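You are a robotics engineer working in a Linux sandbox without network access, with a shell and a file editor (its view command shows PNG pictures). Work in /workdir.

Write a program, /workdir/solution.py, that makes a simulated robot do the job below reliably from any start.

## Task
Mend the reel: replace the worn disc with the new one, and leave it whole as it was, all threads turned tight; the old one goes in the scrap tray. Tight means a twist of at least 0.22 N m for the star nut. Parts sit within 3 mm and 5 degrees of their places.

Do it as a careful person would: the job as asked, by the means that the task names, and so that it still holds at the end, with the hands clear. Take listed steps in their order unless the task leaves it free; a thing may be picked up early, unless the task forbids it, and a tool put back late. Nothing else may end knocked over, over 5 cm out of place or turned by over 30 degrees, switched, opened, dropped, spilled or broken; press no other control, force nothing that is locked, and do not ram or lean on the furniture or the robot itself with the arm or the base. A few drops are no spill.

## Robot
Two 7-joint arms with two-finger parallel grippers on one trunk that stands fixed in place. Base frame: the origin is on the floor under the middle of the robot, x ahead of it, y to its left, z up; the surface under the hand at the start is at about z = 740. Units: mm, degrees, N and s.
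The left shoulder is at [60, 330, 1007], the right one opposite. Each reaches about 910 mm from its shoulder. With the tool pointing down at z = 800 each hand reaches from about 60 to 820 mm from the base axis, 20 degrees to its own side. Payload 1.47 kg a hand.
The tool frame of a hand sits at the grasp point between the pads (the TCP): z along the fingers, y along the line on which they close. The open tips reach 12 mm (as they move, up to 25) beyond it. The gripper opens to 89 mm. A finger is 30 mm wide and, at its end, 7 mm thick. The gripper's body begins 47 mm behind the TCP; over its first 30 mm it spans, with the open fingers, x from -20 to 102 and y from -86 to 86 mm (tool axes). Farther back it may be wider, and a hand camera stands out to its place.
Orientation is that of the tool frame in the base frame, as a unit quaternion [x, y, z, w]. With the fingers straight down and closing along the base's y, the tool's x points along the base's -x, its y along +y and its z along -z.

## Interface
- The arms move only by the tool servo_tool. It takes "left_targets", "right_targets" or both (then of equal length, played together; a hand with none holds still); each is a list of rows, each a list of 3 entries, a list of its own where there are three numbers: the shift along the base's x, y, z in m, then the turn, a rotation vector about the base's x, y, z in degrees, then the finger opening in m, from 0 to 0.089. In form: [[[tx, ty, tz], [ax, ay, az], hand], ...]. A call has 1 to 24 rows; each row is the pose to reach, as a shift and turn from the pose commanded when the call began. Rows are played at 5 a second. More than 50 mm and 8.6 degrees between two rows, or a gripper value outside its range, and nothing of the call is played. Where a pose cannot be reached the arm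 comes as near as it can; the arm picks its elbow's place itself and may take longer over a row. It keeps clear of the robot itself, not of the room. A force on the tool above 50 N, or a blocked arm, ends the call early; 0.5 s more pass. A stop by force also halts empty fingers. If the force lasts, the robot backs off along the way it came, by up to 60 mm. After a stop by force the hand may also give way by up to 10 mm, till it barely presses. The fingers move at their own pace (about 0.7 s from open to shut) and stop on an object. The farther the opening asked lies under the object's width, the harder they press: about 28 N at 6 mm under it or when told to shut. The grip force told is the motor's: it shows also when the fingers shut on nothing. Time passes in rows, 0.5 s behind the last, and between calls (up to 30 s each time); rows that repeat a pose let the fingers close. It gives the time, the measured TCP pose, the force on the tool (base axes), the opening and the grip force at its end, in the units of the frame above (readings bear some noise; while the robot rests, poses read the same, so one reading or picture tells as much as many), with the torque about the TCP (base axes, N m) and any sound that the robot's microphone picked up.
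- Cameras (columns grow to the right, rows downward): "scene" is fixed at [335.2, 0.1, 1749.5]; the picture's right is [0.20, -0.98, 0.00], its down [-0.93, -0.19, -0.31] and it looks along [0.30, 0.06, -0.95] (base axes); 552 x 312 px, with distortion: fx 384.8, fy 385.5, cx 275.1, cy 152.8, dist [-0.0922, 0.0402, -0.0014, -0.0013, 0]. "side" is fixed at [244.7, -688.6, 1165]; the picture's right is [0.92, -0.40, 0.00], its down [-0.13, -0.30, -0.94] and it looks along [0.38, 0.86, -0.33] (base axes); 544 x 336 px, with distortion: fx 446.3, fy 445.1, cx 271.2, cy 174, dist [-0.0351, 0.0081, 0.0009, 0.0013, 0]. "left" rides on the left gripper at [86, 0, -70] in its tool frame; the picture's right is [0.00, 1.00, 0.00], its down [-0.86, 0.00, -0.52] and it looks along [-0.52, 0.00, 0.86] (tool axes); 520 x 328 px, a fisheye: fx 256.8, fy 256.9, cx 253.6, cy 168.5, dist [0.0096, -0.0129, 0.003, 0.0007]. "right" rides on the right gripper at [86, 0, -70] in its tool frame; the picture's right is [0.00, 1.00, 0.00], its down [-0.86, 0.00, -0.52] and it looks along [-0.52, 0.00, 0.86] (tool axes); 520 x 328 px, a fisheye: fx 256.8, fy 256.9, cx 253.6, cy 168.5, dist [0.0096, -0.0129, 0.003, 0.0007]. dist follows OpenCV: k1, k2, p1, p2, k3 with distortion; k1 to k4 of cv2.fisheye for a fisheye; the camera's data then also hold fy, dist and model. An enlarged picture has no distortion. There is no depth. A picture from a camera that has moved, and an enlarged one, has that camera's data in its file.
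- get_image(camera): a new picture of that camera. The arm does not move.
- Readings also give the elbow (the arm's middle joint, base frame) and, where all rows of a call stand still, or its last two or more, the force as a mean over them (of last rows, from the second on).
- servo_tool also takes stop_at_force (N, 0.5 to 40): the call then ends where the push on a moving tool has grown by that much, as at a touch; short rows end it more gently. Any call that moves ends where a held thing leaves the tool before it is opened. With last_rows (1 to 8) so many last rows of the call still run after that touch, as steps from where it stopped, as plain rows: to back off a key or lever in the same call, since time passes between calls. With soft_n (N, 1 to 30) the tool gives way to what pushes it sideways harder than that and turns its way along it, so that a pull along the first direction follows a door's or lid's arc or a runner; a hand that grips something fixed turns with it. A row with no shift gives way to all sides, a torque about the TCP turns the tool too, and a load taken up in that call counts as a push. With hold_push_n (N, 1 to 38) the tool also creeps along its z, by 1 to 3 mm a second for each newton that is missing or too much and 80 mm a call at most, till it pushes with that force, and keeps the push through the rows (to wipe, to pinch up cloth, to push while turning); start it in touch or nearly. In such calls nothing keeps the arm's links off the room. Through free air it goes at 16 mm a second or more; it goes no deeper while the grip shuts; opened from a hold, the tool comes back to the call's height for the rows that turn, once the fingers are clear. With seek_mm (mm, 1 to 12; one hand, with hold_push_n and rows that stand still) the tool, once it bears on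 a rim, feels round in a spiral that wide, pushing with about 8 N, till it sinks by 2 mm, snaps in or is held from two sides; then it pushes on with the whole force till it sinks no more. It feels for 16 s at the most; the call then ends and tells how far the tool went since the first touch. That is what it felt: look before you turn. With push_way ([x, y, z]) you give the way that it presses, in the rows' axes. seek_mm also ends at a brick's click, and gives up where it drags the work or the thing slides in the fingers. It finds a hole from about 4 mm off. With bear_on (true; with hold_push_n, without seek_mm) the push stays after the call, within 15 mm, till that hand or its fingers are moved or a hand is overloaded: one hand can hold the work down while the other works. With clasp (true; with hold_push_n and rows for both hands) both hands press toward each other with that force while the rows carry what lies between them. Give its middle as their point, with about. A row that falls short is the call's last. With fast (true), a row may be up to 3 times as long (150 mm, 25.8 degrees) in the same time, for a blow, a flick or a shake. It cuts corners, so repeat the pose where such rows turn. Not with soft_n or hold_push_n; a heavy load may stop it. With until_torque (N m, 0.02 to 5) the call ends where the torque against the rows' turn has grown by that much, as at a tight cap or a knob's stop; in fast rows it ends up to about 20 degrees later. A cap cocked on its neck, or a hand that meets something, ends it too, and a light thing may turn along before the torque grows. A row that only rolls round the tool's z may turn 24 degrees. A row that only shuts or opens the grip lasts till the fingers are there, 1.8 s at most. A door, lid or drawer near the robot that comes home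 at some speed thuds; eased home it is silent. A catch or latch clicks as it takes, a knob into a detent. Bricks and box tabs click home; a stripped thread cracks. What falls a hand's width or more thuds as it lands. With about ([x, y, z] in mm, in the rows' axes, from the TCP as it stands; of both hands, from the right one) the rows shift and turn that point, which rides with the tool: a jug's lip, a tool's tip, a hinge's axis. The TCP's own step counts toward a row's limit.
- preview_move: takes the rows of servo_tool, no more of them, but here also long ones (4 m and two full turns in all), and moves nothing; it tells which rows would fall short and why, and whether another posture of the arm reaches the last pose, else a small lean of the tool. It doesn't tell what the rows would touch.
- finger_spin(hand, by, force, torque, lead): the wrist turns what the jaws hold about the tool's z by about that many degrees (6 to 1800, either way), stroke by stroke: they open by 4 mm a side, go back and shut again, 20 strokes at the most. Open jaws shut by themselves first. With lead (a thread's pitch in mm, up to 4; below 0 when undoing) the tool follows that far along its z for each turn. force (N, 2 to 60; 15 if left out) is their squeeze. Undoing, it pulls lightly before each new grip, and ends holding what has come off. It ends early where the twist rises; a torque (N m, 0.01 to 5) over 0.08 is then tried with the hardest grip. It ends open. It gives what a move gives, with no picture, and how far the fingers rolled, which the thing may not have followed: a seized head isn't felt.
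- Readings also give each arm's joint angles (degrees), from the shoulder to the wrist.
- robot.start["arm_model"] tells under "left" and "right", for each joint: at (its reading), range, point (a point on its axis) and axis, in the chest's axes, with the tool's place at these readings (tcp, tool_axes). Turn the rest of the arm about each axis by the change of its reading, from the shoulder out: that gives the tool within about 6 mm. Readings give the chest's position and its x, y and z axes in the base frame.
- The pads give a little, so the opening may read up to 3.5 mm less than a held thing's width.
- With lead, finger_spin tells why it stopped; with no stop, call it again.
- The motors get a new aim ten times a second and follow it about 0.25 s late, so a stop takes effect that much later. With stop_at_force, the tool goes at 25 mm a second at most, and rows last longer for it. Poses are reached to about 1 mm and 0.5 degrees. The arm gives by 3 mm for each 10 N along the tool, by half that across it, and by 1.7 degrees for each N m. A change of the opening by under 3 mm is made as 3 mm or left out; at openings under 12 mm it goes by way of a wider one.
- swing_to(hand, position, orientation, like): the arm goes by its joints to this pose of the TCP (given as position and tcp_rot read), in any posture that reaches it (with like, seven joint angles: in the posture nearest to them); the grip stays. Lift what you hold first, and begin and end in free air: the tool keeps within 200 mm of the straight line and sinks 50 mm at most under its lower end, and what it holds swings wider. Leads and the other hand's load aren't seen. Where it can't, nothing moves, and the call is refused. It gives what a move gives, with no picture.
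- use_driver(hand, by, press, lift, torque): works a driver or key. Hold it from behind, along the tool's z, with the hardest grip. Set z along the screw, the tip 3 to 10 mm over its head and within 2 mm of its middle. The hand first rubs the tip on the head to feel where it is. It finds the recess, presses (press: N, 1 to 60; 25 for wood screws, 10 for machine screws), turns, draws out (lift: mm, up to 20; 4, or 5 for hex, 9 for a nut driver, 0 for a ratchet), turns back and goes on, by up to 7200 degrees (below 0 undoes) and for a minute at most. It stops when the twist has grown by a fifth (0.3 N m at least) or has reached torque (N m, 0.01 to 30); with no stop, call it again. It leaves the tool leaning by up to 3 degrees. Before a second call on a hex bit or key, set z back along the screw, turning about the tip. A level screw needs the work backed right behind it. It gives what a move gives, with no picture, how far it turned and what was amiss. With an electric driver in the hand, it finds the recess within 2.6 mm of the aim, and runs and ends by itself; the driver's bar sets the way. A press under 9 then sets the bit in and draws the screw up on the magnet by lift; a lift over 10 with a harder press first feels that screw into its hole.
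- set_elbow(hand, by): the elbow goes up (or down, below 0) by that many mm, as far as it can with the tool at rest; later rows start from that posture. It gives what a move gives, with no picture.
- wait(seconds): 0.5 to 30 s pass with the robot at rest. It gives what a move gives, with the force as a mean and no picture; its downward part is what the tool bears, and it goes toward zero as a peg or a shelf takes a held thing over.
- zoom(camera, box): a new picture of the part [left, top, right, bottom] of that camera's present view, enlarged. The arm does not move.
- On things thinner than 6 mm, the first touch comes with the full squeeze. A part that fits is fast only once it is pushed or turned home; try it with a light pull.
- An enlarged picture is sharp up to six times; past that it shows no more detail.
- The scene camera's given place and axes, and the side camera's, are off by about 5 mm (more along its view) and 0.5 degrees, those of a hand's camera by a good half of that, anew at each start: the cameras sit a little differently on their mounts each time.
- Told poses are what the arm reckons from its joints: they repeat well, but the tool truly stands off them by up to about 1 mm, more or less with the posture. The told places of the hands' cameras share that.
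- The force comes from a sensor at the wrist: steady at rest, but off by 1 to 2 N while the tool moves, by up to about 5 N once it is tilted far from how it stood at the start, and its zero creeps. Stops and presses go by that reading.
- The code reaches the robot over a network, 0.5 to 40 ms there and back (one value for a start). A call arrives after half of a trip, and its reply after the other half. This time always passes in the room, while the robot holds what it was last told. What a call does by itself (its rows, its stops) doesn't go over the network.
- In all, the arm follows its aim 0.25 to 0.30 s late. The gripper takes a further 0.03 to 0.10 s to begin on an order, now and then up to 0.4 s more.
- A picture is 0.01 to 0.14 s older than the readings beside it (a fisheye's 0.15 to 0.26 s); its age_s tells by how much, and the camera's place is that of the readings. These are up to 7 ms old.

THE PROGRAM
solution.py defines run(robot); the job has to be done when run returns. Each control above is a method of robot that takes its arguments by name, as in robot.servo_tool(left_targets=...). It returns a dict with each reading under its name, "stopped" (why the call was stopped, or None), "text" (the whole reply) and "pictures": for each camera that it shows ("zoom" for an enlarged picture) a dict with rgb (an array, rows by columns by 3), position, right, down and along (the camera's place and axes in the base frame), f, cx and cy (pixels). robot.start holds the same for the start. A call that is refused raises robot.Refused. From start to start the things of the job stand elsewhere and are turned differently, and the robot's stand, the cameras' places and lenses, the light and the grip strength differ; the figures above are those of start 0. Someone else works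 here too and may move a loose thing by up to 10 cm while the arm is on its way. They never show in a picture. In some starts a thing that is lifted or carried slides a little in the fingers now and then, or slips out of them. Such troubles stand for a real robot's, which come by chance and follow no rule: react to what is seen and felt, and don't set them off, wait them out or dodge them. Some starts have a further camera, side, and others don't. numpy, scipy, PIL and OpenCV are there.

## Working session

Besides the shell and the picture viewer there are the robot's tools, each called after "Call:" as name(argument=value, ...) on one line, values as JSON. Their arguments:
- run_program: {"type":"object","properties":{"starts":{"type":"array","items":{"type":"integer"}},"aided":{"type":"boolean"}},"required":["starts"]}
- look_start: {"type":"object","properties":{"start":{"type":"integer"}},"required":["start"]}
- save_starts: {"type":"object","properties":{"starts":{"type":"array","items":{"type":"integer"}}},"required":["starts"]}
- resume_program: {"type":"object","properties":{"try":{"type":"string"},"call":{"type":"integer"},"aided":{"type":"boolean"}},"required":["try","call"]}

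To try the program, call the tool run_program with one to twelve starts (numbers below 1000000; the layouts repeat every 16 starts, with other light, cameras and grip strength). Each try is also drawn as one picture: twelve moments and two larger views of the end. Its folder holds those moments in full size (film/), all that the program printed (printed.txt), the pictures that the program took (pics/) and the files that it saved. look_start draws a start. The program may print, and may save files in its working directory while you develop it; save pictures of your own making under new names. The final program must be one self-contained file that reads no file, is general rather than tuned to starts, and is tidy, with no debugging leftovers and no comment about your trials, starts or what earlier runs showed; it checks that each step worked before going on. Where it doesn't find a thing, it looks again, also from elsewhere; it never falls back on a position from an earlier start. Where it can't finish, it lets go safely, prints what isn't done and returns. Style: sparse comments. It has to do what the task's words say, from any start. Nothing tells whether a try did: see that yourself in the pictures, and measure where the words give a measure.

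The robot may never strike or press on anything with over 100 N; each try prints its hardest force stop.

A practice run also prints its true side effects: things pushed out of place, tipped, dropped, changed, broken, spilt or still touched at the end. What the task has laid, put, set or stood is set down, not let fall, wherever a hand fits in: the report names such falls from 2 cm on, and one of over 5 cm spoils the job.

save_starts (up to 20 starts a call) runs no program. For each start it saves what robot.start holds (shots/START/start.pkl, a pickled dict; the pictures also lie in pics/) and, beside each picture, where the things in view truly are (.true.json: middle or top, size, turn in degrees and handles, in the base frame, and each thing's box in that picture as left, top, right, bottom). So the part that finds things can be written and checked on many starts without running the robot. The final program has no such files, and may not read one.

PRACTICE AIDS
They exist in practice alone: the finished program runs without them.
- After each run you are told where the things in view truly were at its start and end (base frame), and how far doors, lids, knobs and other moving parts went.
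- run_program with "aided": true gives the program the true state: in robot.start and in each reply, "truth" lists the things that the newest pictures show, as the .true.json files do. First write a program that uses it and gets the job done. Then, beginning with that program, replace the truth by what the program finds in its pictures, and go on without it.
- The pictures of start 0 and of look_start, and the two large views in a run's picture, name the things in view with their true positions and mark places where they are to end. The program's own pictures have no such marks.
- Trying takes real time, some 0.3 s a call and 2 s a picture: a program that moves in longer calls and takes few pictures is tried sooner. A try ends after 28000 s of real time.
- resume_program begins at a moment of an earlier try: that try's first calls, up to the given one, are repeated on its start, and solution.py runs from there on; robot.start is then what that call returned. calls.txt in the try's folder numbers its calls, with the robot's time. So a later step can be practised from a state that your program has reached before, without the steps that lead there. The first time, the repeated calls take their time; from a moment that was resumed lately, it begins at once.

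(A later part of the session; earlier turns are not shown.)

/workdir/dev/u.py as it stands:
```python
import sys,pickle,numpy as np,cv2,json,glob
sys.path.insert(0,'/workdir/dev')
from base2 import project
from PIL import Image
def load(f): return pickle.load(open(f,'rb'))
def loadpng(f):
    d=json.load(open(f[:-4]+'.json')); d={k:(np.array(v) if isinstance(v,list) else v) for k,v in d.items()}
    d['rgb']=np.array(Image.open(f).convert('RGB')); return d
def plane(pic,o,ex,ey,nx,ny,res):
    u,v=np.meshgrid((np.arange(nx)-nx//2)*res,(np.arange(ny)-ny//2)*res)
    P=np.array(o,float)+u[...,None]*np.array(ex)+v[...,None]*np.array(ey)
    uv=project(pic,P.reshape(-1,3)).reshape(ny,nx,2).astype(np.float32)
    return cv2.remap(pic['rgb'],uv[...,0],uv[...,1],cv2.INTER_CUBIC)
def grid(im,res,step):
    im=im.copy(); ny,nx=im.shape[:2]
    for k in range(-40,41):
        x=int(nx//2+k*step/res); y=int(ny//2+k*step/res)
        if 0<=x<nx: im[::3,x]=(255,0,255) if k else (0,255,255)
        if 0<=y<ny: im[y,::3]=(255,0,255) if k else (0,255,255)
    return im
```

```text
 190.7 c120 p24       hover left [577.  65. 899. 180.   0.] j [ -6.3  30.8  41.3  94.8 -22.5  62.8  41.4]
 194.5 c123 p26       hover left [577.  65. 899. 300.   0.] j [ 10.5  26.1  19.9  95.2  -9.7  60.5 153.3]
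 201.3 c127 p28       hover left [639.2 101.1 899.   90.4   0. ] j [-14.   45.1  52.6  80.3 -36.   72.3 -48.5]
 201.3 c128 p29   mounted? spool +-0.4 yaw 0.0 score 0.60 T[640, 100] z785 y-90 t0
 207.1 c130 p29   grip spool [639.5 101.6 815.9] w 53.6 f 27.8 F [0.5 0.2 0.8]
 215.6 c137 p29       hover left [639.2 101.1 899.   90.    0. ] j [-14.2  45.3  53.2  80.4 -36.7  72.5 -48.4]
 215.6 c138 p30 DROP spool forced False axis [639.2 101.1] {'name': 'reel spool', 'centre': [428.0, 282.0, 767.0], 'size': [54.0, 54.0, 34.0], 'yaw': -6.0, 'tilt': 90, 'foot_top_z': [731.0, 803.0]}
 217.8 c139 p30       hover left [428. 282. 899.  60.   0.] j [-102.5   34.8  114.5  141.3  -36.8   60.3  -83.2]
 221.6 c142 p32       hover left [428. 282. 899. 180.   0.] j [-125.    19.7  133.8  142.6  -17.8   52.8   21.7]
 225.4 c145 p34       hover left [428. 282. 899. 300.   0.] j [-139.3   16.3  147.4  143.1  -11.1   51.2  136.1]
 232.2 c149 p36       hover left [639.2 101.1 899.   90.4   0. ] j [-135.7  -37.3  148.4   81.3   20.2   67.3  -79.5]
 232.2 c150 p37   mounted? worn disc +-2.0 yaw 0.0 score 0.41 T[640, 100] z776 y-93 t0
 233.6 c151 p37     swing left [-135.   -34.9  145.4   74.    19.5   76.8  -78.6] [638.6 101.  969.7]
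 237.4 c152 p37        -> [ 18.9  30.9   3.3  74.2  -1.8  75.  -67.5] [639.8 105.  969.9]
 239.0 c153 p37       hover left [639.2 105.3 899.   90.4  26. ] j [  3.5  28.7  12.3  94.6  24.4  53.1 -89.7]
 245.5 c155 p37   grip worn disc [639.3 105.3 802.8] w 38.0 f 27.9 F [1.  0.1 0.8]
 255.2 c162 p37       hover left [639.2 101.1 899.   90.    0. ] j [ 17.7  33.    5.2  82.8  -3.2  64.  -66.4]
 255.2 c163 p38 DROP worn disc forced False axis [639.2 101.1] {'name': 'worn disc', 'centre': [636.0, 141.0, 771.0], 'size': [38.0, 38.0, 9.0], 'yaw': -111.0, 'tilt': 23, 'foot_top_z': [757.0, 786.0]}
 256.7 c164 p38       hover left [636. 141. 899.  60.   0.] j [ 10.3  29.9  10.1  88.   -5.7  62.4 -98.2]
 260.5 c167 p40       hover left [636. 141. 899. 180.   0.] j [ 26.5  30.2 -10.7  87.7   6.1  62.7  14.5]
 264.3 c170 p42       hover left [636. 141. 899. 300.   0.] j [ 42.8  33.4 -32.   87.6  18.8  64.3 126.9]

start 8: the program ran to its end; ended at 266 s after 172 calls; force stops 0; side effects: fr worn was dropped, not set down; picture: runs/015_start8/film.png
truly, at the start (base frame, mm): new disc middle [408.0, 42.0, 744.0], turned 70.0 degrees; reel spool middle [590.0, 50.0, 802.0], turned -90.0 degrees; reel crank middle [590.0, 36.0, 835.0], turned -90.0 degrees; spring collar middle [590.0, 50.0, 836.0], turned -90.0 degrees; star nut middle [590.0, 50.0, 847.0], turned -90.0 degrees; worn disc middle [590.0, 50.0, 780.0], turned -90.0 degrees; scrap tray top [634.0, -238.0, 744.0], turned -121.0 degrees; scrap tray middle [634.0, -238.0, 752.0], turned -121.0 degrees
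truly, at the end (base frame, mm): new disc middle [408.0, 42.0, 744.0], turned 70.0 degrees; reel spool middle [512.0, 90.0, 757.0], turned 178.0 degrees; reel crank middle [576.0, -42.0, 759.0], turned -48.0 degrees; spring collar middle [568.0, 165.0, 745.0], turned -111.0 degrees; star nut middle [350.0, 90.0, 746.0], turned 160.0 degrees; worn disc middle [596.0, 132.0, 744.0], turned -147.0 degrees; scrap tray top [634.0, -238.0, 744.0], turned -121.0 degrees; leaflet middle [869.0, 125.0, 873.0], turned -83.0 degrees; scrap tray middle [634.0, -238.0, 752.0], turned -121.0 degrees
 89.3 -12.9  63.1 -54.3]
 190.2 c118 p22 DROP crank forced False axis [590.2  49.5] {'name': 'reel crank', 'centre': [576.0, -42.0, 759.0], 'size': [110.0, 22.0, 32.0], 'yaw': -48.0, 'tilt': 90, 'foot_top_z': [736.0, 782.0]}
 191.8 c119 p22       hover left [576.  -42.  899.3  60.    0. ] j [ 16.3  39.6  28.5  76.4 -18.9  68.9 -73.7]
 195.7 c122 p24       hover left [576.  -42.  899.3 180.    0. ] j [30.6 36.2  7.3 77.7 -4.6 66.2 38.2]
 199.6 c125 p26       hover left [576.  -42.  899.3 300.    0. ] j [ 45.5  37.  -13.8  77.2   9.   67.  150.9]
 206.5 c129 p28       hover left [590.2  49.5 899.3  89.3   0. ] j [ 11.5  29.8  20.6  89.7 -11.4  62.4 -55.8]
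 206.5 c130 p29   mounted? spool +1.3 yaw 0.0 score 0.59 T[590, 50] z785 y-90 t0
 212.4 c132 p29   grip spool [590.3  49.2 816.5] w 53.6 f 27.7 F [-1.9 -0.2  1. ]
 221.4 c139 p29       hover left [590.2  49.5 899.3  90.    0. ] j [ 11.4  29.8  20.7  89.9 -11.4  62.3 -55.2]
 221.4 c140 p30 DROP spool forced False axis [590.2  49.5] {'name': 'reel spool', 'centre': [512.0, 90.0, 757.0], 'size': [54.0, 54.0, 34.0], 'yaw': 178.0, 'tilt': 0, 'foot_top_z': [740.0, 774.0]}
 223.2 c141 p30       hover left [512.   90.  899.3  60.    0. ] j [  2.1  13.6  27.4 113.4  -7.4  54.9 -87. ]
 227.1 c144 p32       hover left [512.   90.  899.3 180.    0. ] j [ 14.1  12.5  14.6 113.5  -3.5  54.6  30.4]
 230.9 c147 p34       hover left [512.   90.  899.3 300.    0. ] j [ 25.4  12.2   2.9 113.3  -0.9  54.7 148.5]
 237.9 c151 p36       hover left [590.2  49.5 899.3  89.3   0. ] j [  3.7  32.   31.1  89.1 -17.9  63.9 -51.9]
 237.9 c152 p37   mounted? worn disc +-0.2 yaw 0.0 score 0.55 T[590, 50] z776 y-32 t0
 239.7 c153 p37       hover left [590.3  53.8 899.3  89.3  26. ] j [-17.6  29.4  43.9 104.1   6.4  44.7 -74.1]
 246.3 c155 p37   grip worn disc [590.1  53.6 803.9] w 38.0 f 28.3 F [-0.4  0.2 -0.3]
 256.1 c162 p37       hover left [590.2  49.5 899.3  90.    0. ] j [  2.6  32.1  32.2  89.7 -18.4  63.4 -50.7]
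 256.1 c163 p38 DROP worn disc forced False axis [590.2  49.5] {'name': 'worn disc', 'centre': [596.0, 132.0, 744.0], 'size': [38.0, 38.0, 9.0], 'yaw': -147.0, 'tilt': 180, 'foot_top_z': [740.0, 749.0]}
 257.7 c164 p38       hover left [596.  132.  899.3  60.    0. ] j [-10.9  27.4  37.2  97.9 -18.6  60.8 -87.7]
 261.6 c167 p40       hover left [596.  132.  899.3 180.    0. ] j [ 6.  23.9 16.6 97.9 -7.5 59.6 25.2]
 265.4 c170 p42       hover left [596.  132.  899.3 300.    0. ] j [ 20.2  23.   -0.1  97.9   0.2  59.2 139.9]

start 9: the program ran to its end; ended at 255 s after 166 calls; force stops 0; side effects: none; picture: runs/015_start9/film.png
truly, at the start (base frame, mm): new disc middle [477.0, -2.0, 744.0], turned 33.0 degrees; reel spool middle [590.0, 50.0, 802.0], turned -90.0 degrees; reel crank middle [590.0, 36.0, 835.0], turned -90.0 degrees; spring collar middle [590.0, 50.0, 836.0], turned -90.0 degrees; star nut middle [590.0, 50.0, 847.0], turned -90.0 degrees; worn disc middle [590.0, 50.0, 780.0], turned -90.0 degrees; scrap tray top [574.0, -191.0, 744.0], turned 66.0 degrees; scrap tray middle [574.0, -191.0, 752.0], turned 66.0 degrees
truly, at the end (base frame, mm): new disc middle [482.0, -18.0, 744.0], turned 42.0 degrees; reel spool middle [556.0, 94.0, 782.0], turned -99.0 degrees; reel crank middle [509.0, 1.0, 750.0], turned -109.0 degrees; spring collar middle [355.0, 167.0, 745.0], turned 46.0 degrees; star nut middle [517.0, -66.0, 746.0], turned 91.0 degrees; worn disc middle [619.0, 86.0, 770.0], turned 63.0 degrees; scrap tray top [574.0, -191.0, 744.0], turned 66.0 degrees; leaflet middle [861.0, 101.0, 873.0], turned -101.0 degrees; scrap tray middle [574.0, -191.0, 752.0], turned 66.0 degrees
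89.9 -10.1  62.4 -55.8]
 179.4 c112 p22 DROP crank forced False axis [589.5  50.7] {'name': 'reel crank', 'centre': [509.0, 1.0, 750.0], 'size': [110.0, 22.0, 32.0], 'yaw': -109.0, 'tilt': 113, 'foot_top_z': [729.0, 770.0]}
 181.1 c113 p22       hover left [509.    1.  899.3  60.    0. ] j [ 13.4  22.   26.2 102.2 -11.3  58.5 -76.1]
 184.9 c116 p24       hover left [509.    1.  899.3 180.    0. ] j [ 28.2  20.4   9.1 102.1  -3.5  57.9  38.6]
 188.8 c119 p26       hover left [509.    1.  899.3 300.    0. ] j [ 42.4  20.2  -7.1 102.3   3.1  57.7 154.2]
 195.6 c123 p28       hover left [589.5  50.7 899.3  90.4   0. ] j [ 10.4  29.8  21.9  90.  -12.3  62.5 -54.3]
 195.6 c124 p29   mounted? spool +0.0 yaw 0.0 score 0.61 T[590, 50] z785 y-90 t0
 201.8 c126 p29   grip spool [589.6  50.5 816.3] w 53.6 f 28.0 F [0.1 0.1 0. ]
 210.9 c133 p29       hover left [589.5  50.7 899.3  90.    0. ] j [ 10.3  29.8  22.1  90.1 -12.3  62.5 -54.7]
 210.9 c134 p30 DROP spool forced False axis [589.5  50.7] {'name': 'reel spool', 'centre': [560.0, 76.0, 790.0], 'size': [54.0, 54.0, 34.0], 'yaw': -97.0, 'tilt': 39, 'foot_top_z': [752.0, 827.0]}
 212.5 c135 p30       hover left [560.   76.  899.3  60.    0. ] j [  2.7  23.1  27.9 101.  -12.3  58.9 -84.7]
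 216.4 c138 p32       hover left [560.   76.  899.3 180.    0. ] j [ 18.1  21.   10.  101.4  -4.   57.8  29.5]
 220.2 c141 p34       hover left [560.   76.  899.3 300.    0. ] j [ 33.1  20.9  -7.  101.3   3.   57.8 145.1]
 227.1 c145 p36       hover left [589.5  50.7 899.3  90.4   0. ] j [  8.2  30.2  24.7  90.1 -13.5  62.6 -53.8]
 227.1 c146 p37   mounted? worn disc +-0.7 yaw 0.0 score 0.53 T[590, 50] z776 y-89 t0
 228.9 c147 p37       hover left [589.5  54.9 899.3  90.4  26. ] j [-11.5  26.6  36.5 104.6  12.6  44.6 -77.4]
 235.2 c149 p37   grip worn disc [589.5  55.2 803.2] w 38.0 f 28.0 F [-1.5 -1.3  0.6]
 245.1 c156 p37       hover left [589.5  50.7 899.3  90.    0. ] j [  7.2  30.6  26.2  89.9 -14.8  62.9 -53.2]
 245.1 c157 p38 DROP worn disc forced False axis [589.5  50.7] {'name': 'worn disc', 'centre': [619.0, 86.0, 770.0], 'size': [38.0, 38.0, 9.0], 'yaw': 63.0, 'tilt': 17, 'foot_top_z': [759.0, 781.0]}
 246.8 c158 p38       hover left [619.   86.  899.3  60.    0. ] j [  0.6  33.8  30.1  86.3 -17.9  64.7 -85.8]
 250.6 c161 p40       hover left [619.   86.  899.3 180.    0. ] j [16.6 30.8  8.9 86.4 -5.  63.2 26.8]
 254.5 c164 p42       hover left [619.   86.  899.3 300.    0. ] j [ 32.4  30.8 -11.4  86.8   6.8  63.  139.2]

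start 10: the program ran to its end; ended at 247 s after 167 calls; force stops 0; side effects: fr worn was dropped, not set down; picture: runs/015_start10/film.png
truly, at the start (base frame, mm): new disc middle [501.0, -183.0, 744.0], turned -138.0 degrees; reel spool middle [590.0, 100.0, 802.0], turned -90.0 degrees; reel crank middle [590.0, 86.0, 835.0], turned -90.0 degrees; spring collar middle [590.0, 100.0, 836.0], turned -90.0 degrees; star nut middle [590.0, 100.0, 847.0], turned -90.0 degrees; worn disc middle [590.0, 100.0, 780.0], turned -90.0 degrees; scrap tray top [691.0, -177.0, 744.0], turned -56.0 degrees
truly, at the end (base frame, mm): new disc middle [501.0, -183.0, 744.0], turned -138.0 degrees; reel spool middle [543.0, 274.0, 757.0], turned 107.0 degrees; reel crank middle [480.0, 24.0, 751.0], turned -36.0 degrees; spring collar middle [511.0, 154.0, 745.0], turned 19.0 degrees; star nut middle [326.0, 118.0, 756.0], turned -12.0 degrees; worn disc middle [561.0, 110.0, 772.0], turned -75.0 degrees; scrap tray top [691.0, -177.0, 744.0], turned -56.0 degrees; leaflet middle [830.0, 220.0, 873.0], turned -96.0 degrees; scrap tray middle [691.0, -177.0, 752.0], turned -56.0 degrees
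alse axis [591.1 100.1] {'name': 'reel crank', 'centre': [480.0, 24.0, 751.0], 'size': [110.0, 22.0, 32.0], 'yaw': -36.0, 'tilt': 90, 'foot_top_z': [738.0, 763.0]}
 176.5 c114 p22       hover left [480.   24.  899.5  60.    0. ] j [  1.2  16.3  37.7 111.8 -12.1  55.4 -75.6]
 180.2 c117 p24       hover left [480.   24.  899.5 180.    0. ] j [ 15.7  14.4  21.9 111.6  -6.4  55.2  40.4]
 183.9 c120 p26       hover left [480.   24.  899.5 300.    0. ] j [ 28.3  13.4   8.2 111.7  -2.   55.  157.6]
 190.6 c124 p28       hover left [591.1 100.1 899.5  89.5   0. ] j [ -5.2  28.7  34.8  95.3 -18.   62.  -55.4]
 190.6 c125 p29   mounted? spool +-0.7 yaw 0.0 score 0.56 T[590, 100] z785 y-90 t0
 196.6 c127 p29   grip spool [590.8 100.3 816. ] w 53.7 f 27.9 F [-0.2  0.2 -0.1]
 205.0 c134 p29       hover left [591.1 100.1 899.5  90.    0. ] j [ -4.6  28.2  33.9  95.6 -17.5  61.5 -55.4]
 205.0 c135 p30 DROP spool forced False axis [591.1 100.1] {'name': 'reel spool', 'centre': [543.0, 274.0, 757.0], 'size': [54.0, 54.0, 34.0], 'yaw': 107.0, 'tilt': 180, 'foot_top_z': [740.0, 774.0]}
 206.8 c136 p30       hover left [543.  274.  899.5  60.    0. ] j [ -28.9    9.1   36.8  119.6   -6.8   53.  -108.4]
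 210.5 c139 p32       hover left [543.  274.  899.5 180.    0. ] j [-17.6   8.2  25.  119.4  -4.3  53.2   9.7]
 214.3 c142 p34       hover left [543.  274.  899.5 300.    0. ] j [ -7.7   7.8  14.8 119.4  -2.5  53.2 128.7]
 220.9 c146 p36       hover left [591.1 100.1 899.5  89.5   0. ] j [-16.   33.8  49.5  94.9 -27.9  64.6 -49.5]
 220.9 c147 p37   mounted? worn disc +0.6 yaw 0.0 score 0.59 T[590, 100] z776 y-67 t0
 222.7 c148 p37       hover left [591.1 104.3 899.5  89.5  26. ] j [-38.8  37.1  63.1 107.5 -10.2  46.  -67.4]
 228.9 c150 p37   grip worn disc [590.8 104.2 803.8] w 37.5 f 28.0 F [-0.6  0.3  0.4]
 232.3 c153 p37     SOUND heard: thud
 237.8 c157 p37       hover left [591.1 100.1 899.5  90.    0. ] j [-15.4  33.1  48.3  95.1 -26.8  64.1 -49.7]
 237.8 c158 p38 DROP worn disc forced False axis [591.1 100.1] {'name': 'worn disc', 'centre': [561.0, 110.0, 772.0], 'size': [38.0, 38.0, 9.0], 'yaw': -75.0, 'tilt': 0, 'foot_top_z': [768.0, 777.0]}
 239.3 c159 p38       hover left [561.  110.  899.5  60.    0. ] j [-25.1  30.2  57.5 103.8 -28.8  61.9 -77.2]
 243.1 c162 p40       hover left [561.  110.  899.5 180.    0. ] j [ -8.   22.1  35.9 104.3 -14.7  58.4  33.5]
 246.8 c165 p42       hover left [561.  110.  899.5 300.    0. ] j [  7.2  19.1  18.4 104.9  -7.1  57.  148.6]

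start 12: the program ran to its end; ended at 259 s after 171 calls; force stops 0; side effects: none; picture: runs/015_start12/film.png
truly, at the start (base frame, mm): new disc middle [499.0, 50.0, 744.0], turned 4.0 degrees; reel spool middle [590.0, 50.0, 802.0], turned -90.0 degrees; reel crank middle [590.0, 36.0, 835.0], turned -90.0 degrees; spring collar middle [590.0, 50.0, 836.0], turned -90.0 degrees; star nut middle [590.0, 50.0, 847.0], turned -90.0 degrees; worn disc middle [590.0, 50.0, 780.0], turned -90.0 degrees; scrap tray top [589.0, -188.0, 744.0], turned 143.0 degrees; scrap tray middle [589.0, -188.0, 752.0], turned 143.0 degrees
truly, at the end (base frame, mm): new disc middle [494.0, 49.0, 744.0], turned 3.0 degrees; reel spool middle [589.0, 128.0, 769.0], turned -66.0 degrees; reel crank middle [563.0, -53.0, 759.0], turned -70.0 degrees; spring collar middle [524.0, 81.0, 750.0], turned 86.0 degrees; star nut middle [470.0, 126.0, 746.0], turned -64.0 degrees; worn disc middle [455.0, 33.0, 744.0], turned 11.0 degrees; scrap tray top [589.0, -188.0, 744.0], turned 143.0 degrees; scrap tray middle [589.0, -188.0, 752.0], turned 143.0 degrees; leaflet middle [847.0, 24.0, 873.0], turned -89.0 degrees
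k forced False axis [589.1  49.2] {'name': 'reel crank', 'centre': [563.0, -53.0, 759.0], 'size': [110.0, 22.0, 32.0], 'yaw': -70.0, 'tilt': 90, 'foot_top_z': [736.0, 781.0]}
 187.0 c118 p22       hover left [563.  -53.  899.5  60.    0. ] j [  4.9  45.5  49.1  77.1 -34.1  72.7 -64.5]
 190.8 c121 p24       hover left [563.  -53.  899.5 180.    0. ] j [ 16.5  38.8  29.6  78.3 -19.4  68.   48. ]
 194.7 c124 p26       hover left [563.  -53.  899.5 300.    0. ] j [ 31.   35.5   8.7  78.8  -5.2  66.1 160.2]
 201.5 c128 p28       hover left [589.1  49.2 899.5  90.8   0. ] j [ -6.3  36.   45.   89.3 -27.1  65.8 -44.7]
 201.5 c129 p29   mounted? spool +1.0 yaw 0.0 score 0.54 T[590, 50] z785 y-90 t0
 207.3 c131 p29   grip spool [589.2  49.7 816.6] w 53.4 f 27.7 F [ 0.5 -0.1  0.8]
 216.2 c138 p29       hover left [589.1  49.2 899.5  90.    0. ] j [ -5.9  36.2  44.5  88.9 -26.9  66.2 -45.7]
 216.2 c139 p30 DROP spool forced False axis [589.1  49.2] {'name': 'reel spool', 'centre': [577.0, 86.0, 790.0], 'size': [54.0, 54.0, 34.0], 'yaw': -91.0, 'tilt': 40, 'foot_top_z': [755.0, 824.0]}
 217.8 c140 p30       hover left [577.   86.  899.5  60.    0. ] j [-17.3  33.6  52.8  96.9 -29.5  64.4 -75.9]
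 221.6 c143 p32       hover left [577.   86.  899.5 180.    0. ] j [  0.1  25.7  29.7  98.  -14.1  60.1  34.6]
 225.4 c146 p34       hover left [577.   86.  899.5 300.    0. ] j [ 16.3  23.4  10.5  97.8  -4.8  59.5 148.7]
 232.2 c150 p36       hover left [589.1  49.2 899.5  90.8   0. ] j [ -7.6  37.   47.   88.9 -28.5  66.5 -44.2]
 232.2 c151 p37   mounted? worn disc +-0.2 yaw 0.0 score 0.44 T[590, 50] z776 y-84 t0
 233.9 c152 p37       hover left [589.   53.4 899.5  90.8  26. ] j [-30.6  38.1  60.7 105.  -12.3  44.1 -60.3]
 240.4 c154 p37   grip worn disc [589.2  53.2 803.8] w 37.8 f 27.4 F [ 0.4 -0.2  0.6]
 244.5 c157 p37     SOUND heard: thud
 250.1 c161 p37       hover left [589.1  49.2 899.5  90.    0. ] j [ -7.3  36.6  46.4  89.2 -28.3  66.3 -44.8]
 250.1 c162 p38 DROP worn disc forced False axis [589.1  49.2] {'name': 'worn disc', 'centre': [455.0, 33.0, 744.0], 'size': [38.0, 38.0, 9.0], 'yaw': 11.0, 'tilt': 180, 'foot_top_z': [740.0, 749.0]}
 251.7 c163 p38       hover left [455.   33.  899.5  60.    0. ] j [-23.7  19.3  65.3 117.3 -21.5  56.1 -67.5]
 255.5 c166 p40       hover left [455.   33.  899.5 180.    0. ] j [ -4.6  12.2  43.7 117.4 -10.5  54.2  44.8]
 259.3 c169 p42       hover left [455.   33.  899.5 300.    0. ] j [  9.4  10.1  28.8 117.6  -6.1  53.8 161.4]

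start 13: the program ran to its end; ended at 215 s after 141 calls; force stops 0; side effects: fr worn was dropped, not set down; picture: runs/015_start13/film.png
truly, at the start (base frame, mm): new disc middle [486.0, 29.0, 744.0], turned 119.0 degrees; reel spool middle [590.0, 150.0, 802.0], turned -90.0 degrees; reel crank middle [590.0, 136.0, 835.0], turned -90.0 degrees; spring collar middle [590.0, 150.0, 836.0], turned -90.0 degrees; star nut middle [590.0, 150.0, 847.0], turned -90.0 degrees; worn disc middle [590.0, 150.0, 780.0], turned -90.0 degrees; scrap tray top [533.0, -116.0, 744.0], turned -170.0 degrees; scrap tray middle [533.0, -116.0, 752.0], turned -170.0 degrees
truly, at the end (base frame, mm): 

 136.6 c79 p12       hover left [590.7 149.8 899.5  89.5   0. ] j [  1.2  22.   20.3 101.2  -9.1  58.4 -65.7]
 136.6 c80 p13   mounted? collar +0.1 yaw 0.0 score 0.67 T[590, 150] z831 y-90 t3
 140.5 c82 p13   grip collar [590.3 150.1 857. ] w 22.0 f 27.9 F [-0.1  0.1  0. ]
 143.7 c85 p13     SOUND heard: thud
 148.9 c89 p13       hover left [590.7 149.8 899.5  90.    0. ] j [  0.8  21.9  20.6 101.3  -9.   58.3 -65.3]
 148.9 c90 p14 DROP collar forced False axis [590.7 149.8] {'name': 'spring collar', 'centre': [523.0, 214.0, 745.0], 'size': [22.0, 22.0, 10.0], 'yaw': 158.0, 'tilt': 180, 'foot_top_z': [740.0, 750.0]}
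 150.5 c91 p14       hover left [523.  214.  899.5  60.    0. ] j [  -9.2    6.4   23.7  121.4   -3.    52.9 -103.8]
 154.2 c94 p16       hover left [523.  214.  899.5 180.    0. ] j [ -1.9   6.1  16.3 121.7  -2.   52.4  15.5]
 158.1 c97 p18       hover left [523.  214.  899.5 300.    0. ] j [  4.9   5.9   9.4 121.6  -1.3  52.6 135.2]
 164.8 c101 p20       hover left [590.7 149.8 899.5  89.5   0. ] j [ -9.6  24.2  32.9 100.8 -15.   59.5 -61.8]
 164.8 c102 p21   mounted? crank +2.5 yaw -89.8 score 0.39 T[590, 136] z815 y-90 t4
 166.2 c103 p21       hover left [590.7 149.8 899.5  90.2   0. ] j [ -9.6  24.1  32.8 100.8 -14.9  59.5 -61.3]
 170.5 c105 p21   grip crank [590.5 149.7 845.2] w 22.0 f 27.3 F [-0.6  0.3  0.2]
 179.2 c112 p21       hover left [590.7 149.8 899.5  90.    0. ] j [ -9.   24.1  32.2 100.7 -14.7  59.5 -61.4]
 179.2 c114 p23 DROP crank forced False axis [590.7 149.8] None
 180.1 c115 p23       hover left [590.7 149.8 899.5  89.5   0. ] j [ -9.5  23.9  32.5 101.1 -14.3  59.1 -62.3]
 180.1 c116 p24   mounted? spool +0.0 yaw 0.0 score 0.60 
 186.0 c118 p24   grip spool [590.2 149.4 816.2] w 53.6 f 27.8 F [ 0.2 -0.3  0.2]
 194.9 c125 p24       hover left [590.7 149.8 899.5  90.    0. ] j [-10.6  24.2  33.9 101.1 -15.3  59.3 -61.3]
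 194.9 c127 p26 DROP spool forced False axis [590.7 149.8] None
 195.8 c128 p26       hover left [590.7 149.8 899.5  89.5   0. ] j [-10.6  24.1  34.  101.1 -15.3  59.4 -61.8]
 195.8 c129 p27   mounted? worn disc +0.3 yaw 0.0 score 0.55 
 197.5 c130 p27       hover left [590.7 154.  899.5  89.5  26. ] j [-29.7  24.1  44.5 109.6  12.   48.1 -87.2]
 203.8 c132 p27   grip worn disc [590.4 153.8 803.9] w 37.6 f 28.2 F [-0.1  0.1 -0.1]
 214.9 c139 p27       hover left [590.7 149.8 899.5  90.    0. ] j [-13.3  25.2  37.3 101.  -17.1  59.7 -59.8]
 214.9 c141 p29 DROP worn disc forced False axis [590.7 149.8] None
```

```bash
cd /workdir; grep -h "DROP\|LOST\|missed" runs/015_start*/printed.txt | sed -e "s/'size.*'yaw'/yaw/; s/'name': //; s/forced //; s/'foot_top_z'//" | awk '{$1="";$2="";$3=""; print}' | cut -c1-150 | sed -e 's/DROP //' | sort | awk '{print}' | sed -e "s/{'[a-z ]*', 'centre': //" ; tail -5 runs/015_start13/printed.txt | cut -c1-200; ls runs/015_start13 runs/015_start13/pics | head -70
```

```text
   LOST crank [500. 213.5 811.5] w 9.8
   collar False axis [589.1 49.2] [524.0, 81.0, 750.0], yaw: 86.0, 'tilt': 90, : [736.0, 765.0]}
   collar False axis [589.5 50.7] [355.0, 167.0, 745.0], yaw: 46.0, 'tilt': 0, : [740.0, 750.0]}
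   collar False axis [590.1 100. ] [515.0, 153.0, 745.0], yaw: 167.0, 'tilt': 0, : [740.0, 750.0]}
   collar False axis [590.2 49.5] [568.0, 161.0, 745.0], yaw: -110.0, 'tilt': 180, : [740.0, 750.0]}
   collar False axis [590.7 149.8] [523.0, 214.0, 745.0], yaw: 158.0, 'tilt': 180, : [740.0, 750.0]}
   collar False axis [591.1 100.1] [511.0, 154.0, 745.0], yaw: 19.0, 'tilt': 0, : [740.0, 750.0]}
   collar False axis [639.2 101.1] [490.0, 167.0, 745.0], yaw: -63.0, 'tilt': 180, : [740.0, 750.0]}
   collar False axis [639.2 149.7] [577.0, 178.0, 745.0], yaw: -102.0, 'tilt': 180, : [740.0, 750.0]}
   collar False axis [639.7 100.1] [564.0, 120.0, 750.0], yaw: -170.0, 'tilt': 90, : [736.0, 765.0]}
   collar False axis [640.8 100.5] [504.0, 100.0, 745.0], yaw: -41.0, 'tilt': 180, : [740.0, 750.0]}
   collar True axis [589.3 49.8] [460.0, 89.0, 745.0], yaw: -95.0, 'tilt': 0, : [740.0, 750.0]}
   collar True axis [640.5 199.5] [502.0, 207.0, 745.0], yaw: -103.0, 'tilt': 0, : [740.0, 750.0]}
   crank False axis [589.1 49.2] [563.0, -53.0, 759.0], yaw: -70.0, 'tilt': 90, : [736.0, 781.0]}
   crank False axis [589.5 50.7] [509.0, 1.0, 750.0], yaw: -109.0, 'tilt': 113, : [729.0, 770.0]}
   crank False axis [590.1 100. ] [531.0, 175.0, 751.0], yaw: -123.0, 'tilt': 90, : [738.0, 763.0]}
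   crank False axis [590.2 49.5] [576.0, -42.0, 759.0], yaw: -48.0, 'tilt': 90, : [736.0, 782.0]}
   crank False axis [590.7 149.8] None
   crank False axis [591.1 100.1] [480.0, 24.0, 751.0], yaw: -36.0, 'tilt': 90, : [738.0, 763.0]}
   crank False axis [639.2 101.1] [577.0, 65.0, 751.0], yaw: -78.0, 'tilt': 90, : [738.0, 763.0]}
   crank False axis [639.2 149.7] [649.0, 32.0, 756.0], yaw: -78.0, 'tilt': 1, : [739.0, 773.0]}
   crank False axis [639.7 100.1] [587.0, 202.0, 751.0], yaw: -132.0, 'tilt': 90, : [738.0, 763.0]}
   crank False axis [640.8 100.5] [618.0, -5.0, 765.0], yaw: 124.0, 'tilt': 13, : [738.0, 792.0]}
   crank True axis [589.3 49.8] [509.0, 127.0, 756.0], yaw: -76.0, 'tilt': 1, : [739.0, 773.0]}
   crank True axis [640.5 199.5] [509.0, 295.0, 751.0], yaw: -72.0, 'tilt': 90, : [738.0, 763.0]}
   missed the crank slipped out of the fingers
   spool False axis [589.1 49.2] [577.0, 86.0, 790.0], yaw: -91.0, 'tilt': 40, : [755.0, 824.0]}
   spool False axis [589.5 50.7] [560.0, 76.0, 790.0], yaw: -97.0, 'tilt': 39, : [752.0, 827.0]}
   spool False axis [590.1 100. ] [602.0, 275.0, 757.0], yaw: 115.0, 'tilt': 180, : [740.0, 774.0]}
   spool False axis [590.2 49.5] [512.0, 90.0, 757.0], yaw: 178.0, 'tilt': 0, : [740.0, 774.0]}
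   spool False axis [590.7 149.8] None
   spool False axis [591.1 100.1] [543.0, 274.0, 757.0], yaw: 107.0, 'tilt': 180, : [740.0, 774.0]}
   spool False axis [639.2 101.1] [428.0, 282.0, 767.0], yaw: -6.0, 'tilt': 90, : [731.0, 803.0]}
   spool False axis [639.2 149.7] [628.0, 189.0, 789.0], yaw: -93.0, 'tilt': 37, : [756.0, 823.0]}
   spool False axis [639.7 100.1] [356.0, 152.0, 757.0], yaw: 123.0, 'tilt': 180, : [740.0, 774.0]}
   spool False axis [640.8 100.5] [475.0, 213.0, 757.0], yaw: -63.0, 'tilt': 0, : [740.0, 774.0]}
   spool True axis [589.3 49.8] [475.0, -57.0, 757.0], yaw: -79.0, 'tilt': 0, : [740.0, 774.0]}
   spool True axis [640.5 199.5] [643.0, 335.0, 757.0], yaw: -87.0, 'tilt': 0, : [740.0, 774.0]}
   star nut False axis [589.1 49.2] [470.0, 126.0, 746.0], yaw: -64.0, 'tilt': 0, : [740.0, 753.0]}
   star nut False axis [589.5 50.7] [515.0, -64.0, 746.0], yaw: 99.0, 'tilt': 0, : [740.0, 753.0]}
   star nut False axis [590.1 100. ] [442.0, 71.0, 746.0], yaw: -109.0, 'tilt': 0, : [740.0, 753.0]}
   star nut False axis [590.2 49.5] [350.0, 90.0, 746.0], yaw: 160.0, 'tilt': 180, : [740.0, 753.0]}
   star nut False axis [590.7 149.8] [422.0, 201.0, 746.0], yaw: -94.0, 'tilt': 180, : [740.0, 753.0]}
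   star nut False axis [591.1 100.1] [326.0, 118.0, 756.0], yaw: -12.0, 'tilt': 90, : [740.0, 773.0]}
   star nut False axis [639.2 101.1] [491.0, 88.0, 757.0], yaw: -144.0, 'tilt': 90, : [732.0, 781.0]}
   star nut False axis [639.2 149.7] [449.0, 223.0, 746.0], yaw: -16.0, 'tilt': 0, : [740.0, 753.0]}
   star nut False axis [639.7 100.1] [485.0, 97.0, 746.0], yaw: 17.0, 'tilt': 0, : [740.0, 753.0]}
   star nut False axis [640.8 100.5] [525.0, 79.0, 746.0], yaw: -40.0, 'tilt': 0, : [740.0, 753.0]}
   star nut True axis [589.3 49.8] [446.0, 48.0, 746.0], yaw: -129.0, 'tilt': 0, : [740.0, 753.0]}
   star nut True axis [640.5 199.5] [507.0, 135.0, 746.0], yaw: -142.0, 'tilt': 180, : [740.0, 753.0]}
   worn disc False axis [589.1 49.2] [455.0, 33.0, 744.0], yaw: 11.0, 'tilt': 180, : [740.0, 749.0]}
   worn disc False axis [589.5 50.7] [619.0, 86.0, 770.0], yaw: 63.0, 'tilt': 17, : [759.0, 781.0]}
   worn disc False axis [590.1 100. ] [503.0, 107.0, 744.0], yaw: -113.0, 'tilt': 180, : [740.0, 749.0]}
   worn disc False axis [590.2 49.5] [596.0, 132.0, 744.0], yaw: -147.0, 'tilt': 180, : [740.0, 749.0]}
   worn disc False axis [590.7 149.8] None
   worn disc False axis [591.1 100.1] [561.0, 110.0, 772.0], yaw: -75.0, 'tilt': 0, : [768.0, 777.0]}
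   worn disc False axis [639.2 101.1] [636.0, 141.0, 771.0], yaw: -111.0, 'tilt': 23, : [757.0, 786.0]}
   worn disc False axis [639.2 149.7] [493.0, 117.0, 744.0], yaw: 164.0, 'tilt': 180, : [740.0, 749.0]}
   worn disc False axis [639.7 100.1] [563.0, 64.0, 744.0], yaw: -41.0, 'tilt': 180, : [740.0, 749.0]}
   worn disc False axis [640.8 100.5] [562.0, 204.0, 744.0], yaw: -156.0, 'tilt': 180, : [740.0, 749.0]}
   worn disc True axis [589.3 49.8] [565.0, -138.0, 744.0], yaw: -89.0, 'tilt': 0, : [740.0, 749.0]}
   worn disc True axis [640.5 199.5] [567.0, 43.0, 744.0], yaw: -90.0, 'tilt': 0, : [740.0, 749.0]}
 195.8 c129 p27   mounted? worn disc +0.3 yaw 0.0 score 0.55 
 197.5 c130 p27       hover left [590.7 154.  899.5  89.5  26. ] j [-29.7  24.1  44.5 109.6  12.   48.1 -87.2]
 203.8 c132 p27   grip worn disc [590.4 153.8 803.9] w 37.6 f 28.2 F [-0.1  0.1 -0.1]
 214.9 c139 p27       hover left [590.7 149.8 899.5  90.    0. ] j [-13.3  25.2  37.3 101.  -17.1  59.7 -59.8]
 214.9 c141 p29 DROP worn disc forced False axis [590.7 149.8] None
runs/015_start13:
calls.txt
d_coll_180.pkl
d_coll_300.pkl
d_coll_60.pkl
d_star_180.pkl
d_star_300.pkl
d_star_60.pkl
film
film.png
pics
printed.txt
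solution.py

runs/015_start13/pics:
000_left.json
000_left.png
000_right.json
000_right.png
000_scene.json
000_scene.png
000_side.json
000_side.png
006_zoom.json
006_zoom.png
009_zoom.json
009_zoom.png
012_zoom.json
012_zoom.png
019_zoom.json
019_zoom.png
021_zoom.json
021_zoom.png
086_left.json
086_left.png
088_left.json
088_left.png
089_zoom.json
089_zoom.png
091_left.json
091_left.png
092_zoom.json
092_zoom.png
095_left.json
095_left.png
096_zoom.json
096_zoom.png
100_zoom.json
100_zoom.png
112_left.json
112_left.png
114_left.json
114_left.png
115_zoom.json
115_zoom.png
117_left.json
117_left.png
118_zoom.json
118_zoom.png
121_left.json
121_left.png
122_zoom.json
122_zoom.png
125_zoom.json
125_zoom.png
138_left.json
138_left.png
139_scene.json
139_scene.png
141_zoom.json
```

View /workdir/runs/015_start13/film.png

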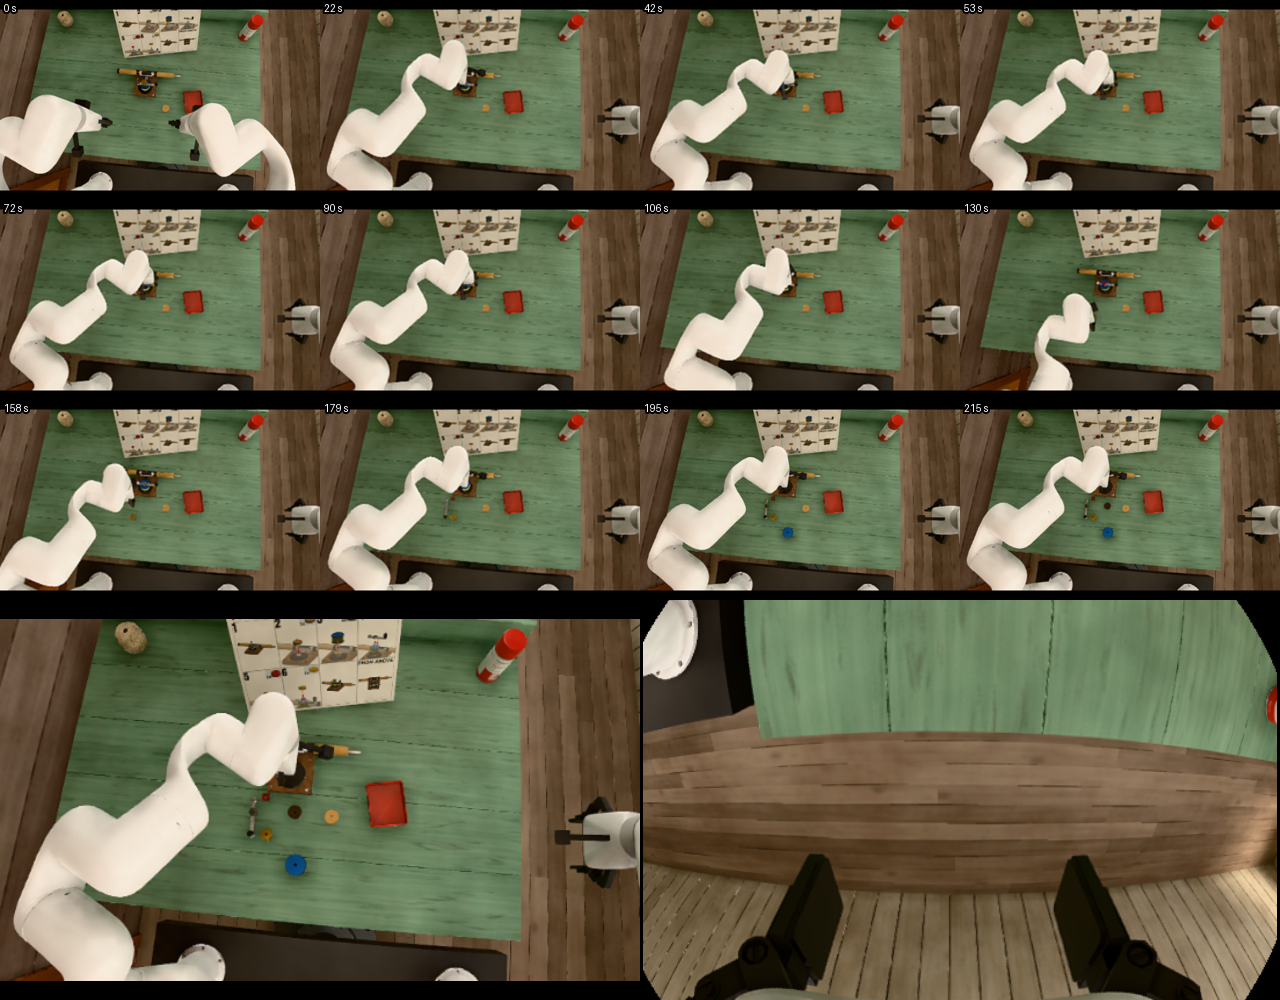

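```bash
cd /workdir && cat dev/t1.py dev/t8.py dev/crop.py | head -120; ls runs/01[45]*/d_*.pkl | wc -l; nproc; free -g | head -2
```

```text
from u import *
import time
exec(''.join(open(f'src/{f}.py').read() for f in ('a_head','b_parts','c_view')))
from PIL import ImageDraw
PN={'star nut':NUT,'spring collar':COLLAR,'reel crank':CRANK,'reel spool':SPOOL,'worn disc':WORN_DISC,'new disc':NEW_DISC}
def draw(view,part,place,R,txt=''):
    im=view.picture['rgb'].copy()
    for u,v in view.project(part.edges[:,:3]@R.T+place): cv2.circle(im,(int(round(u)),int(round(v))),2,(255,0,255),-1)
    cv2.putText(im,txt,(5,25),0,0.8,(255,255,255),2); return im
def tile(ims,cols,size,out='v.png'):
    M=np.zeros((size*((len(ims)+cols-1)//cols),size*cols,3),np.uint8)
    for k,i in enumerate(ims): M[(k//cols)*size:(k//cols+1)*size,(k%cols)*size:(k%cols+1)*size]=cv2.resize(i,(size,size),interpolation=cv2.INTER_AREA)
    Image.fromarray(M).save(out)
if __name__=='__main__':
  ims=[]
  for f in sorted(glob.glob('runs/006_start14/z*table*pkl')+glob.glob('runs/010*/z*_table*pkl')+glob.glob('runs/006*/z*cal*pkl')):
    d=load(f); v=View(d['pic']); name=f.split('table_')[1][:-4] if 'table' in f else 'star nut'
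    part=PN[name]; P=d['P'].astype(float); P[2]=740 if 'table' in f else 841
    t=time.time(); pl,yaw,s=fit_level(v,part,P,9,*((-90,20) if part is CRANK else ()))
    other={n[:7]:round(fit_level(v,q,P,9)[2],2) for n,q in PN.items() if q is not part and q is not CRANK and n!='new disc'}
    print(f[5:],(pl-P).round(2),round(yaw,1),round(s,2),round(time.time()-t,2),other)
    ims.append(draw(v,part,pl,turned(yaw),'%.2f'%s))
  tile(ims,6,260)
from t1 import *
from crop import *
ims=[]
for run,part,P,files in (('runs/013_start11',CRANK,(487,231,749),(146,163,179,194)),('runs/013_start4',WORN_DISC,(582,147,757),(153,159,186)),('runs/013_start2',CRANK,(601,122,759),(114,121))):
    if run.endswith('11'): P=np.array([471,274,749.])+46.5*np.array([np.cos(np.radians(-69)),np.sin(np.radians(-69)),0])
    for n in files:
        v=View(loadpng(f'{run}/pics/{n}_zoom.png')); t=time.time()
        h=v.search(part,np.array(P,float),9 if part is CRANK else 18); t1=time.time()-t
        r=fit_anyhow([v],part,h); pl,R,s=r[0]
        print(run,n,(pl+R@part.middle).round(1),R[:,2].round(2),[round(x[2],2) for x in r],round(t1,1),round(time.time()-t,1))
        ims.append(draw(v,part,pl,R,'%.2f'%s))
tile(ims,5,310,'/tmp/m.png')
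import sys,glob,numpy as np
sys.path.insert(0,'/workdir/dev')
from u import *
def crops(run,p,first=0,half=45,n=8,size=300):
    out=[]
    for f in sorted(glob.glob(f'{run}/pics/*.png')):
        k=int(f.split('/')[-1].split('_')[0])
        if k<first: continue
        pic=loadpng(f); d=np.array(p,float)-pic['position']
        if d@pic['along']<20: continue
        uv=project(pic,np.array([p],float))[0]; H,W=pic['rgb'].shape[:2]
        if not(10<uv[0]<W-10 and 10<uv[1]<H-10): continue
        h=half*pic['f']/np.linalg.norm(d)
        im=Image.fromarray(pic['rgb']).crop((int(uv[0]-h),int(uv[1]-h),int(uv[0]+h),int(uv[1]+h))).resize((size,size),Image.BICUBIC)
        from PIL import ImageDraw
        ImageDraw.Draw(im).text((2,2),f.split('/')[-1],fill=(255,255,0)); out.append((h,im))
    out.sort(key=lambda t:-t[0]); return [i for _,i in out[:n]]
def sheet(ims,cols,out):
    W,H=ims[0].size; M=Image.new('RGB',(W*cols,H*((len(ims)+cols-1)//cols)))
    for k,i in enumerate(ims): M.paste(i,((k%cols)*W,(k//cols)*H))
    M.save(out)
if __name__=='__main__':
    sheet(crops('runs/013_start11',(471,274,751),140,75,5)+crops('runs/013_start4',(582,147,757),150,50,5)+crops('runs/013_start2',(557,116,751),112,75,5),5,'/tmp/m.png')
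201
2
               total        used        free      shared  buff/cache   available
Mem:               3           0           3           0           0           3
```

```bash
cd /workdir && cat > /tmp/s.py <<'E'
import sys,glob,pickle,cv2,numpy as np
ims=[]
for f in sorted(glob.glob('runs/01[45]*/d_*_60.pkl')):
    d=pickle.load(open(f,'rb')); t=d['truth']
    odd = t['tilt'] not in (0,180) or t['foot_top_z'][0]>745 or d['part']=='crank'
    if not odd: continue
    im=cv2.resize(d['zoom']['rgb'],(210,210),interpolation=cv2.INTER_AREA).copy()
    cv2.putText(im,f.split('/')[1][1:3]+'_'+f.split('start')[1].split('/')[0]+' '+d['part'][:4]+' t%d'%t['tilt'],(3,12),0,0.45,(255,255,0),1)
    ims.append(im)
while len(ims)%6: ims.append(ims[0]*0)
cv2.imwrite('v.png',np.vstack([np.hstack(ims[i:i+6]) for i in range(0,len(ims),6)])[...,::-1])
E
python3 /tmp/s.py
```

```text
(no output)
```

View /workdir/v.png

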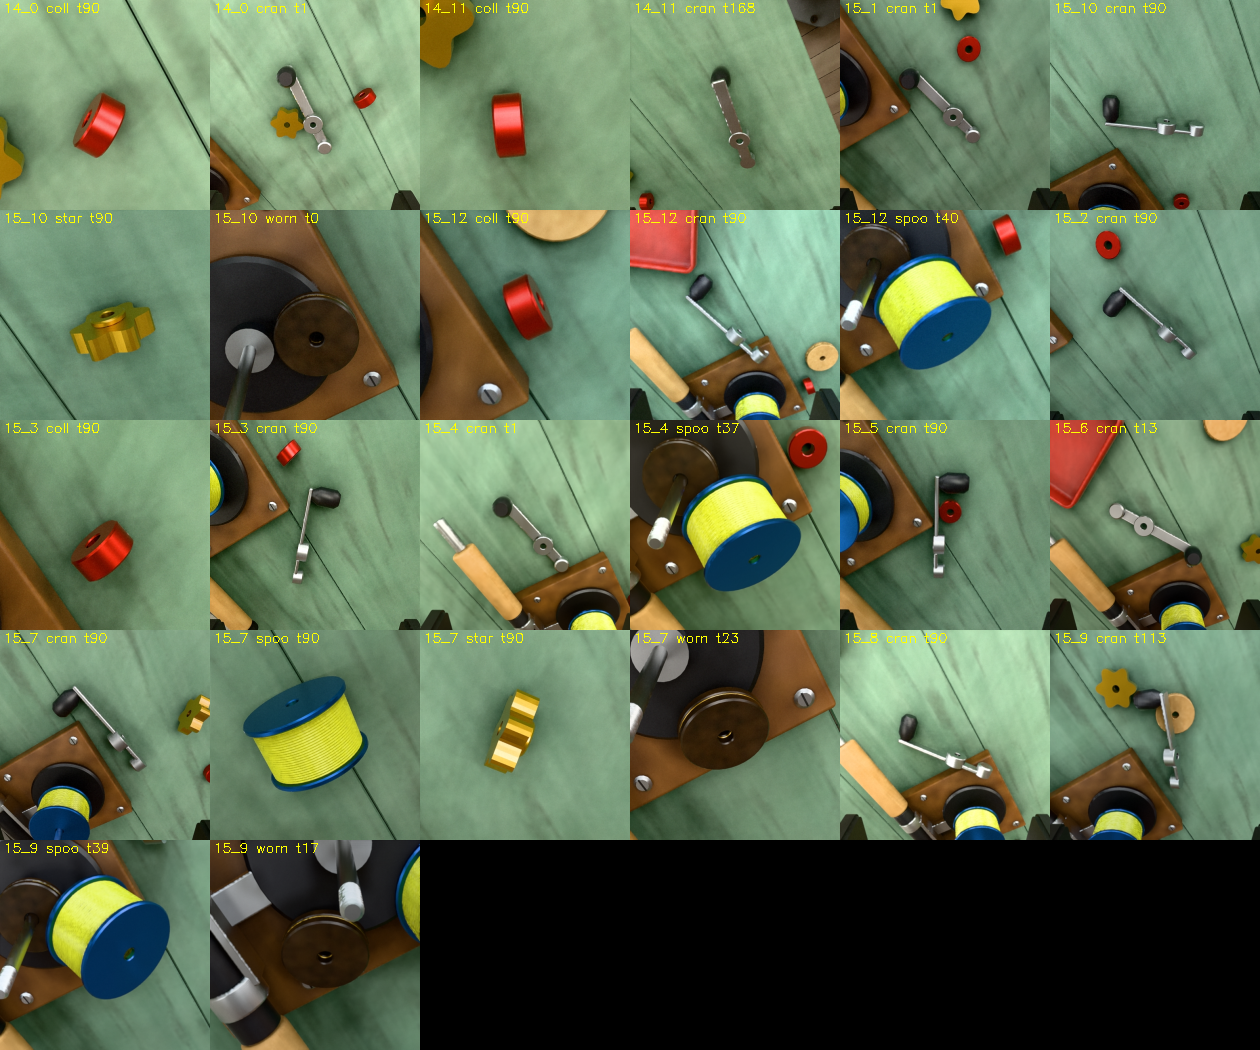

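```bash
cd /workdir && cat > /tmp/s.py <<'E'
import sys,glob,pickle,cv2,numpy as np
ims=[]
for r in ('015_start10','015_start7','015_start8','015_start5'):
  for y in (60,180,300):
    d=pickle.load(open(f'runs/{r}/d_star_{y}.pkl','rb')); t=d['truth']; im=d['zoom']['rgb']; h=im.shape[0]
    im=cv2.resize(im[h//5:-h//5,h//5:-h//5],(300,300),interpolation=cv2.INTER_AREA).copy()
    cv2.putText(im,r+' t%d'%t['tilt'],(3,12),0,0.45,(255,255,0),1)
    ims.append(im)
print(d['zoom']['rgb'].shape)
cv2.imwrite('v.png',np.hstack([np.vstack(ims[i:i+3]) for i in range(0,len(ims),3)])[...,::-1])
E
python3 /tmp/s.py; grep -H "t180\|t179" runs/013_start*/printed.txt | cut -c1-170 | head -30
```

```text
(520, 520, 3)
```

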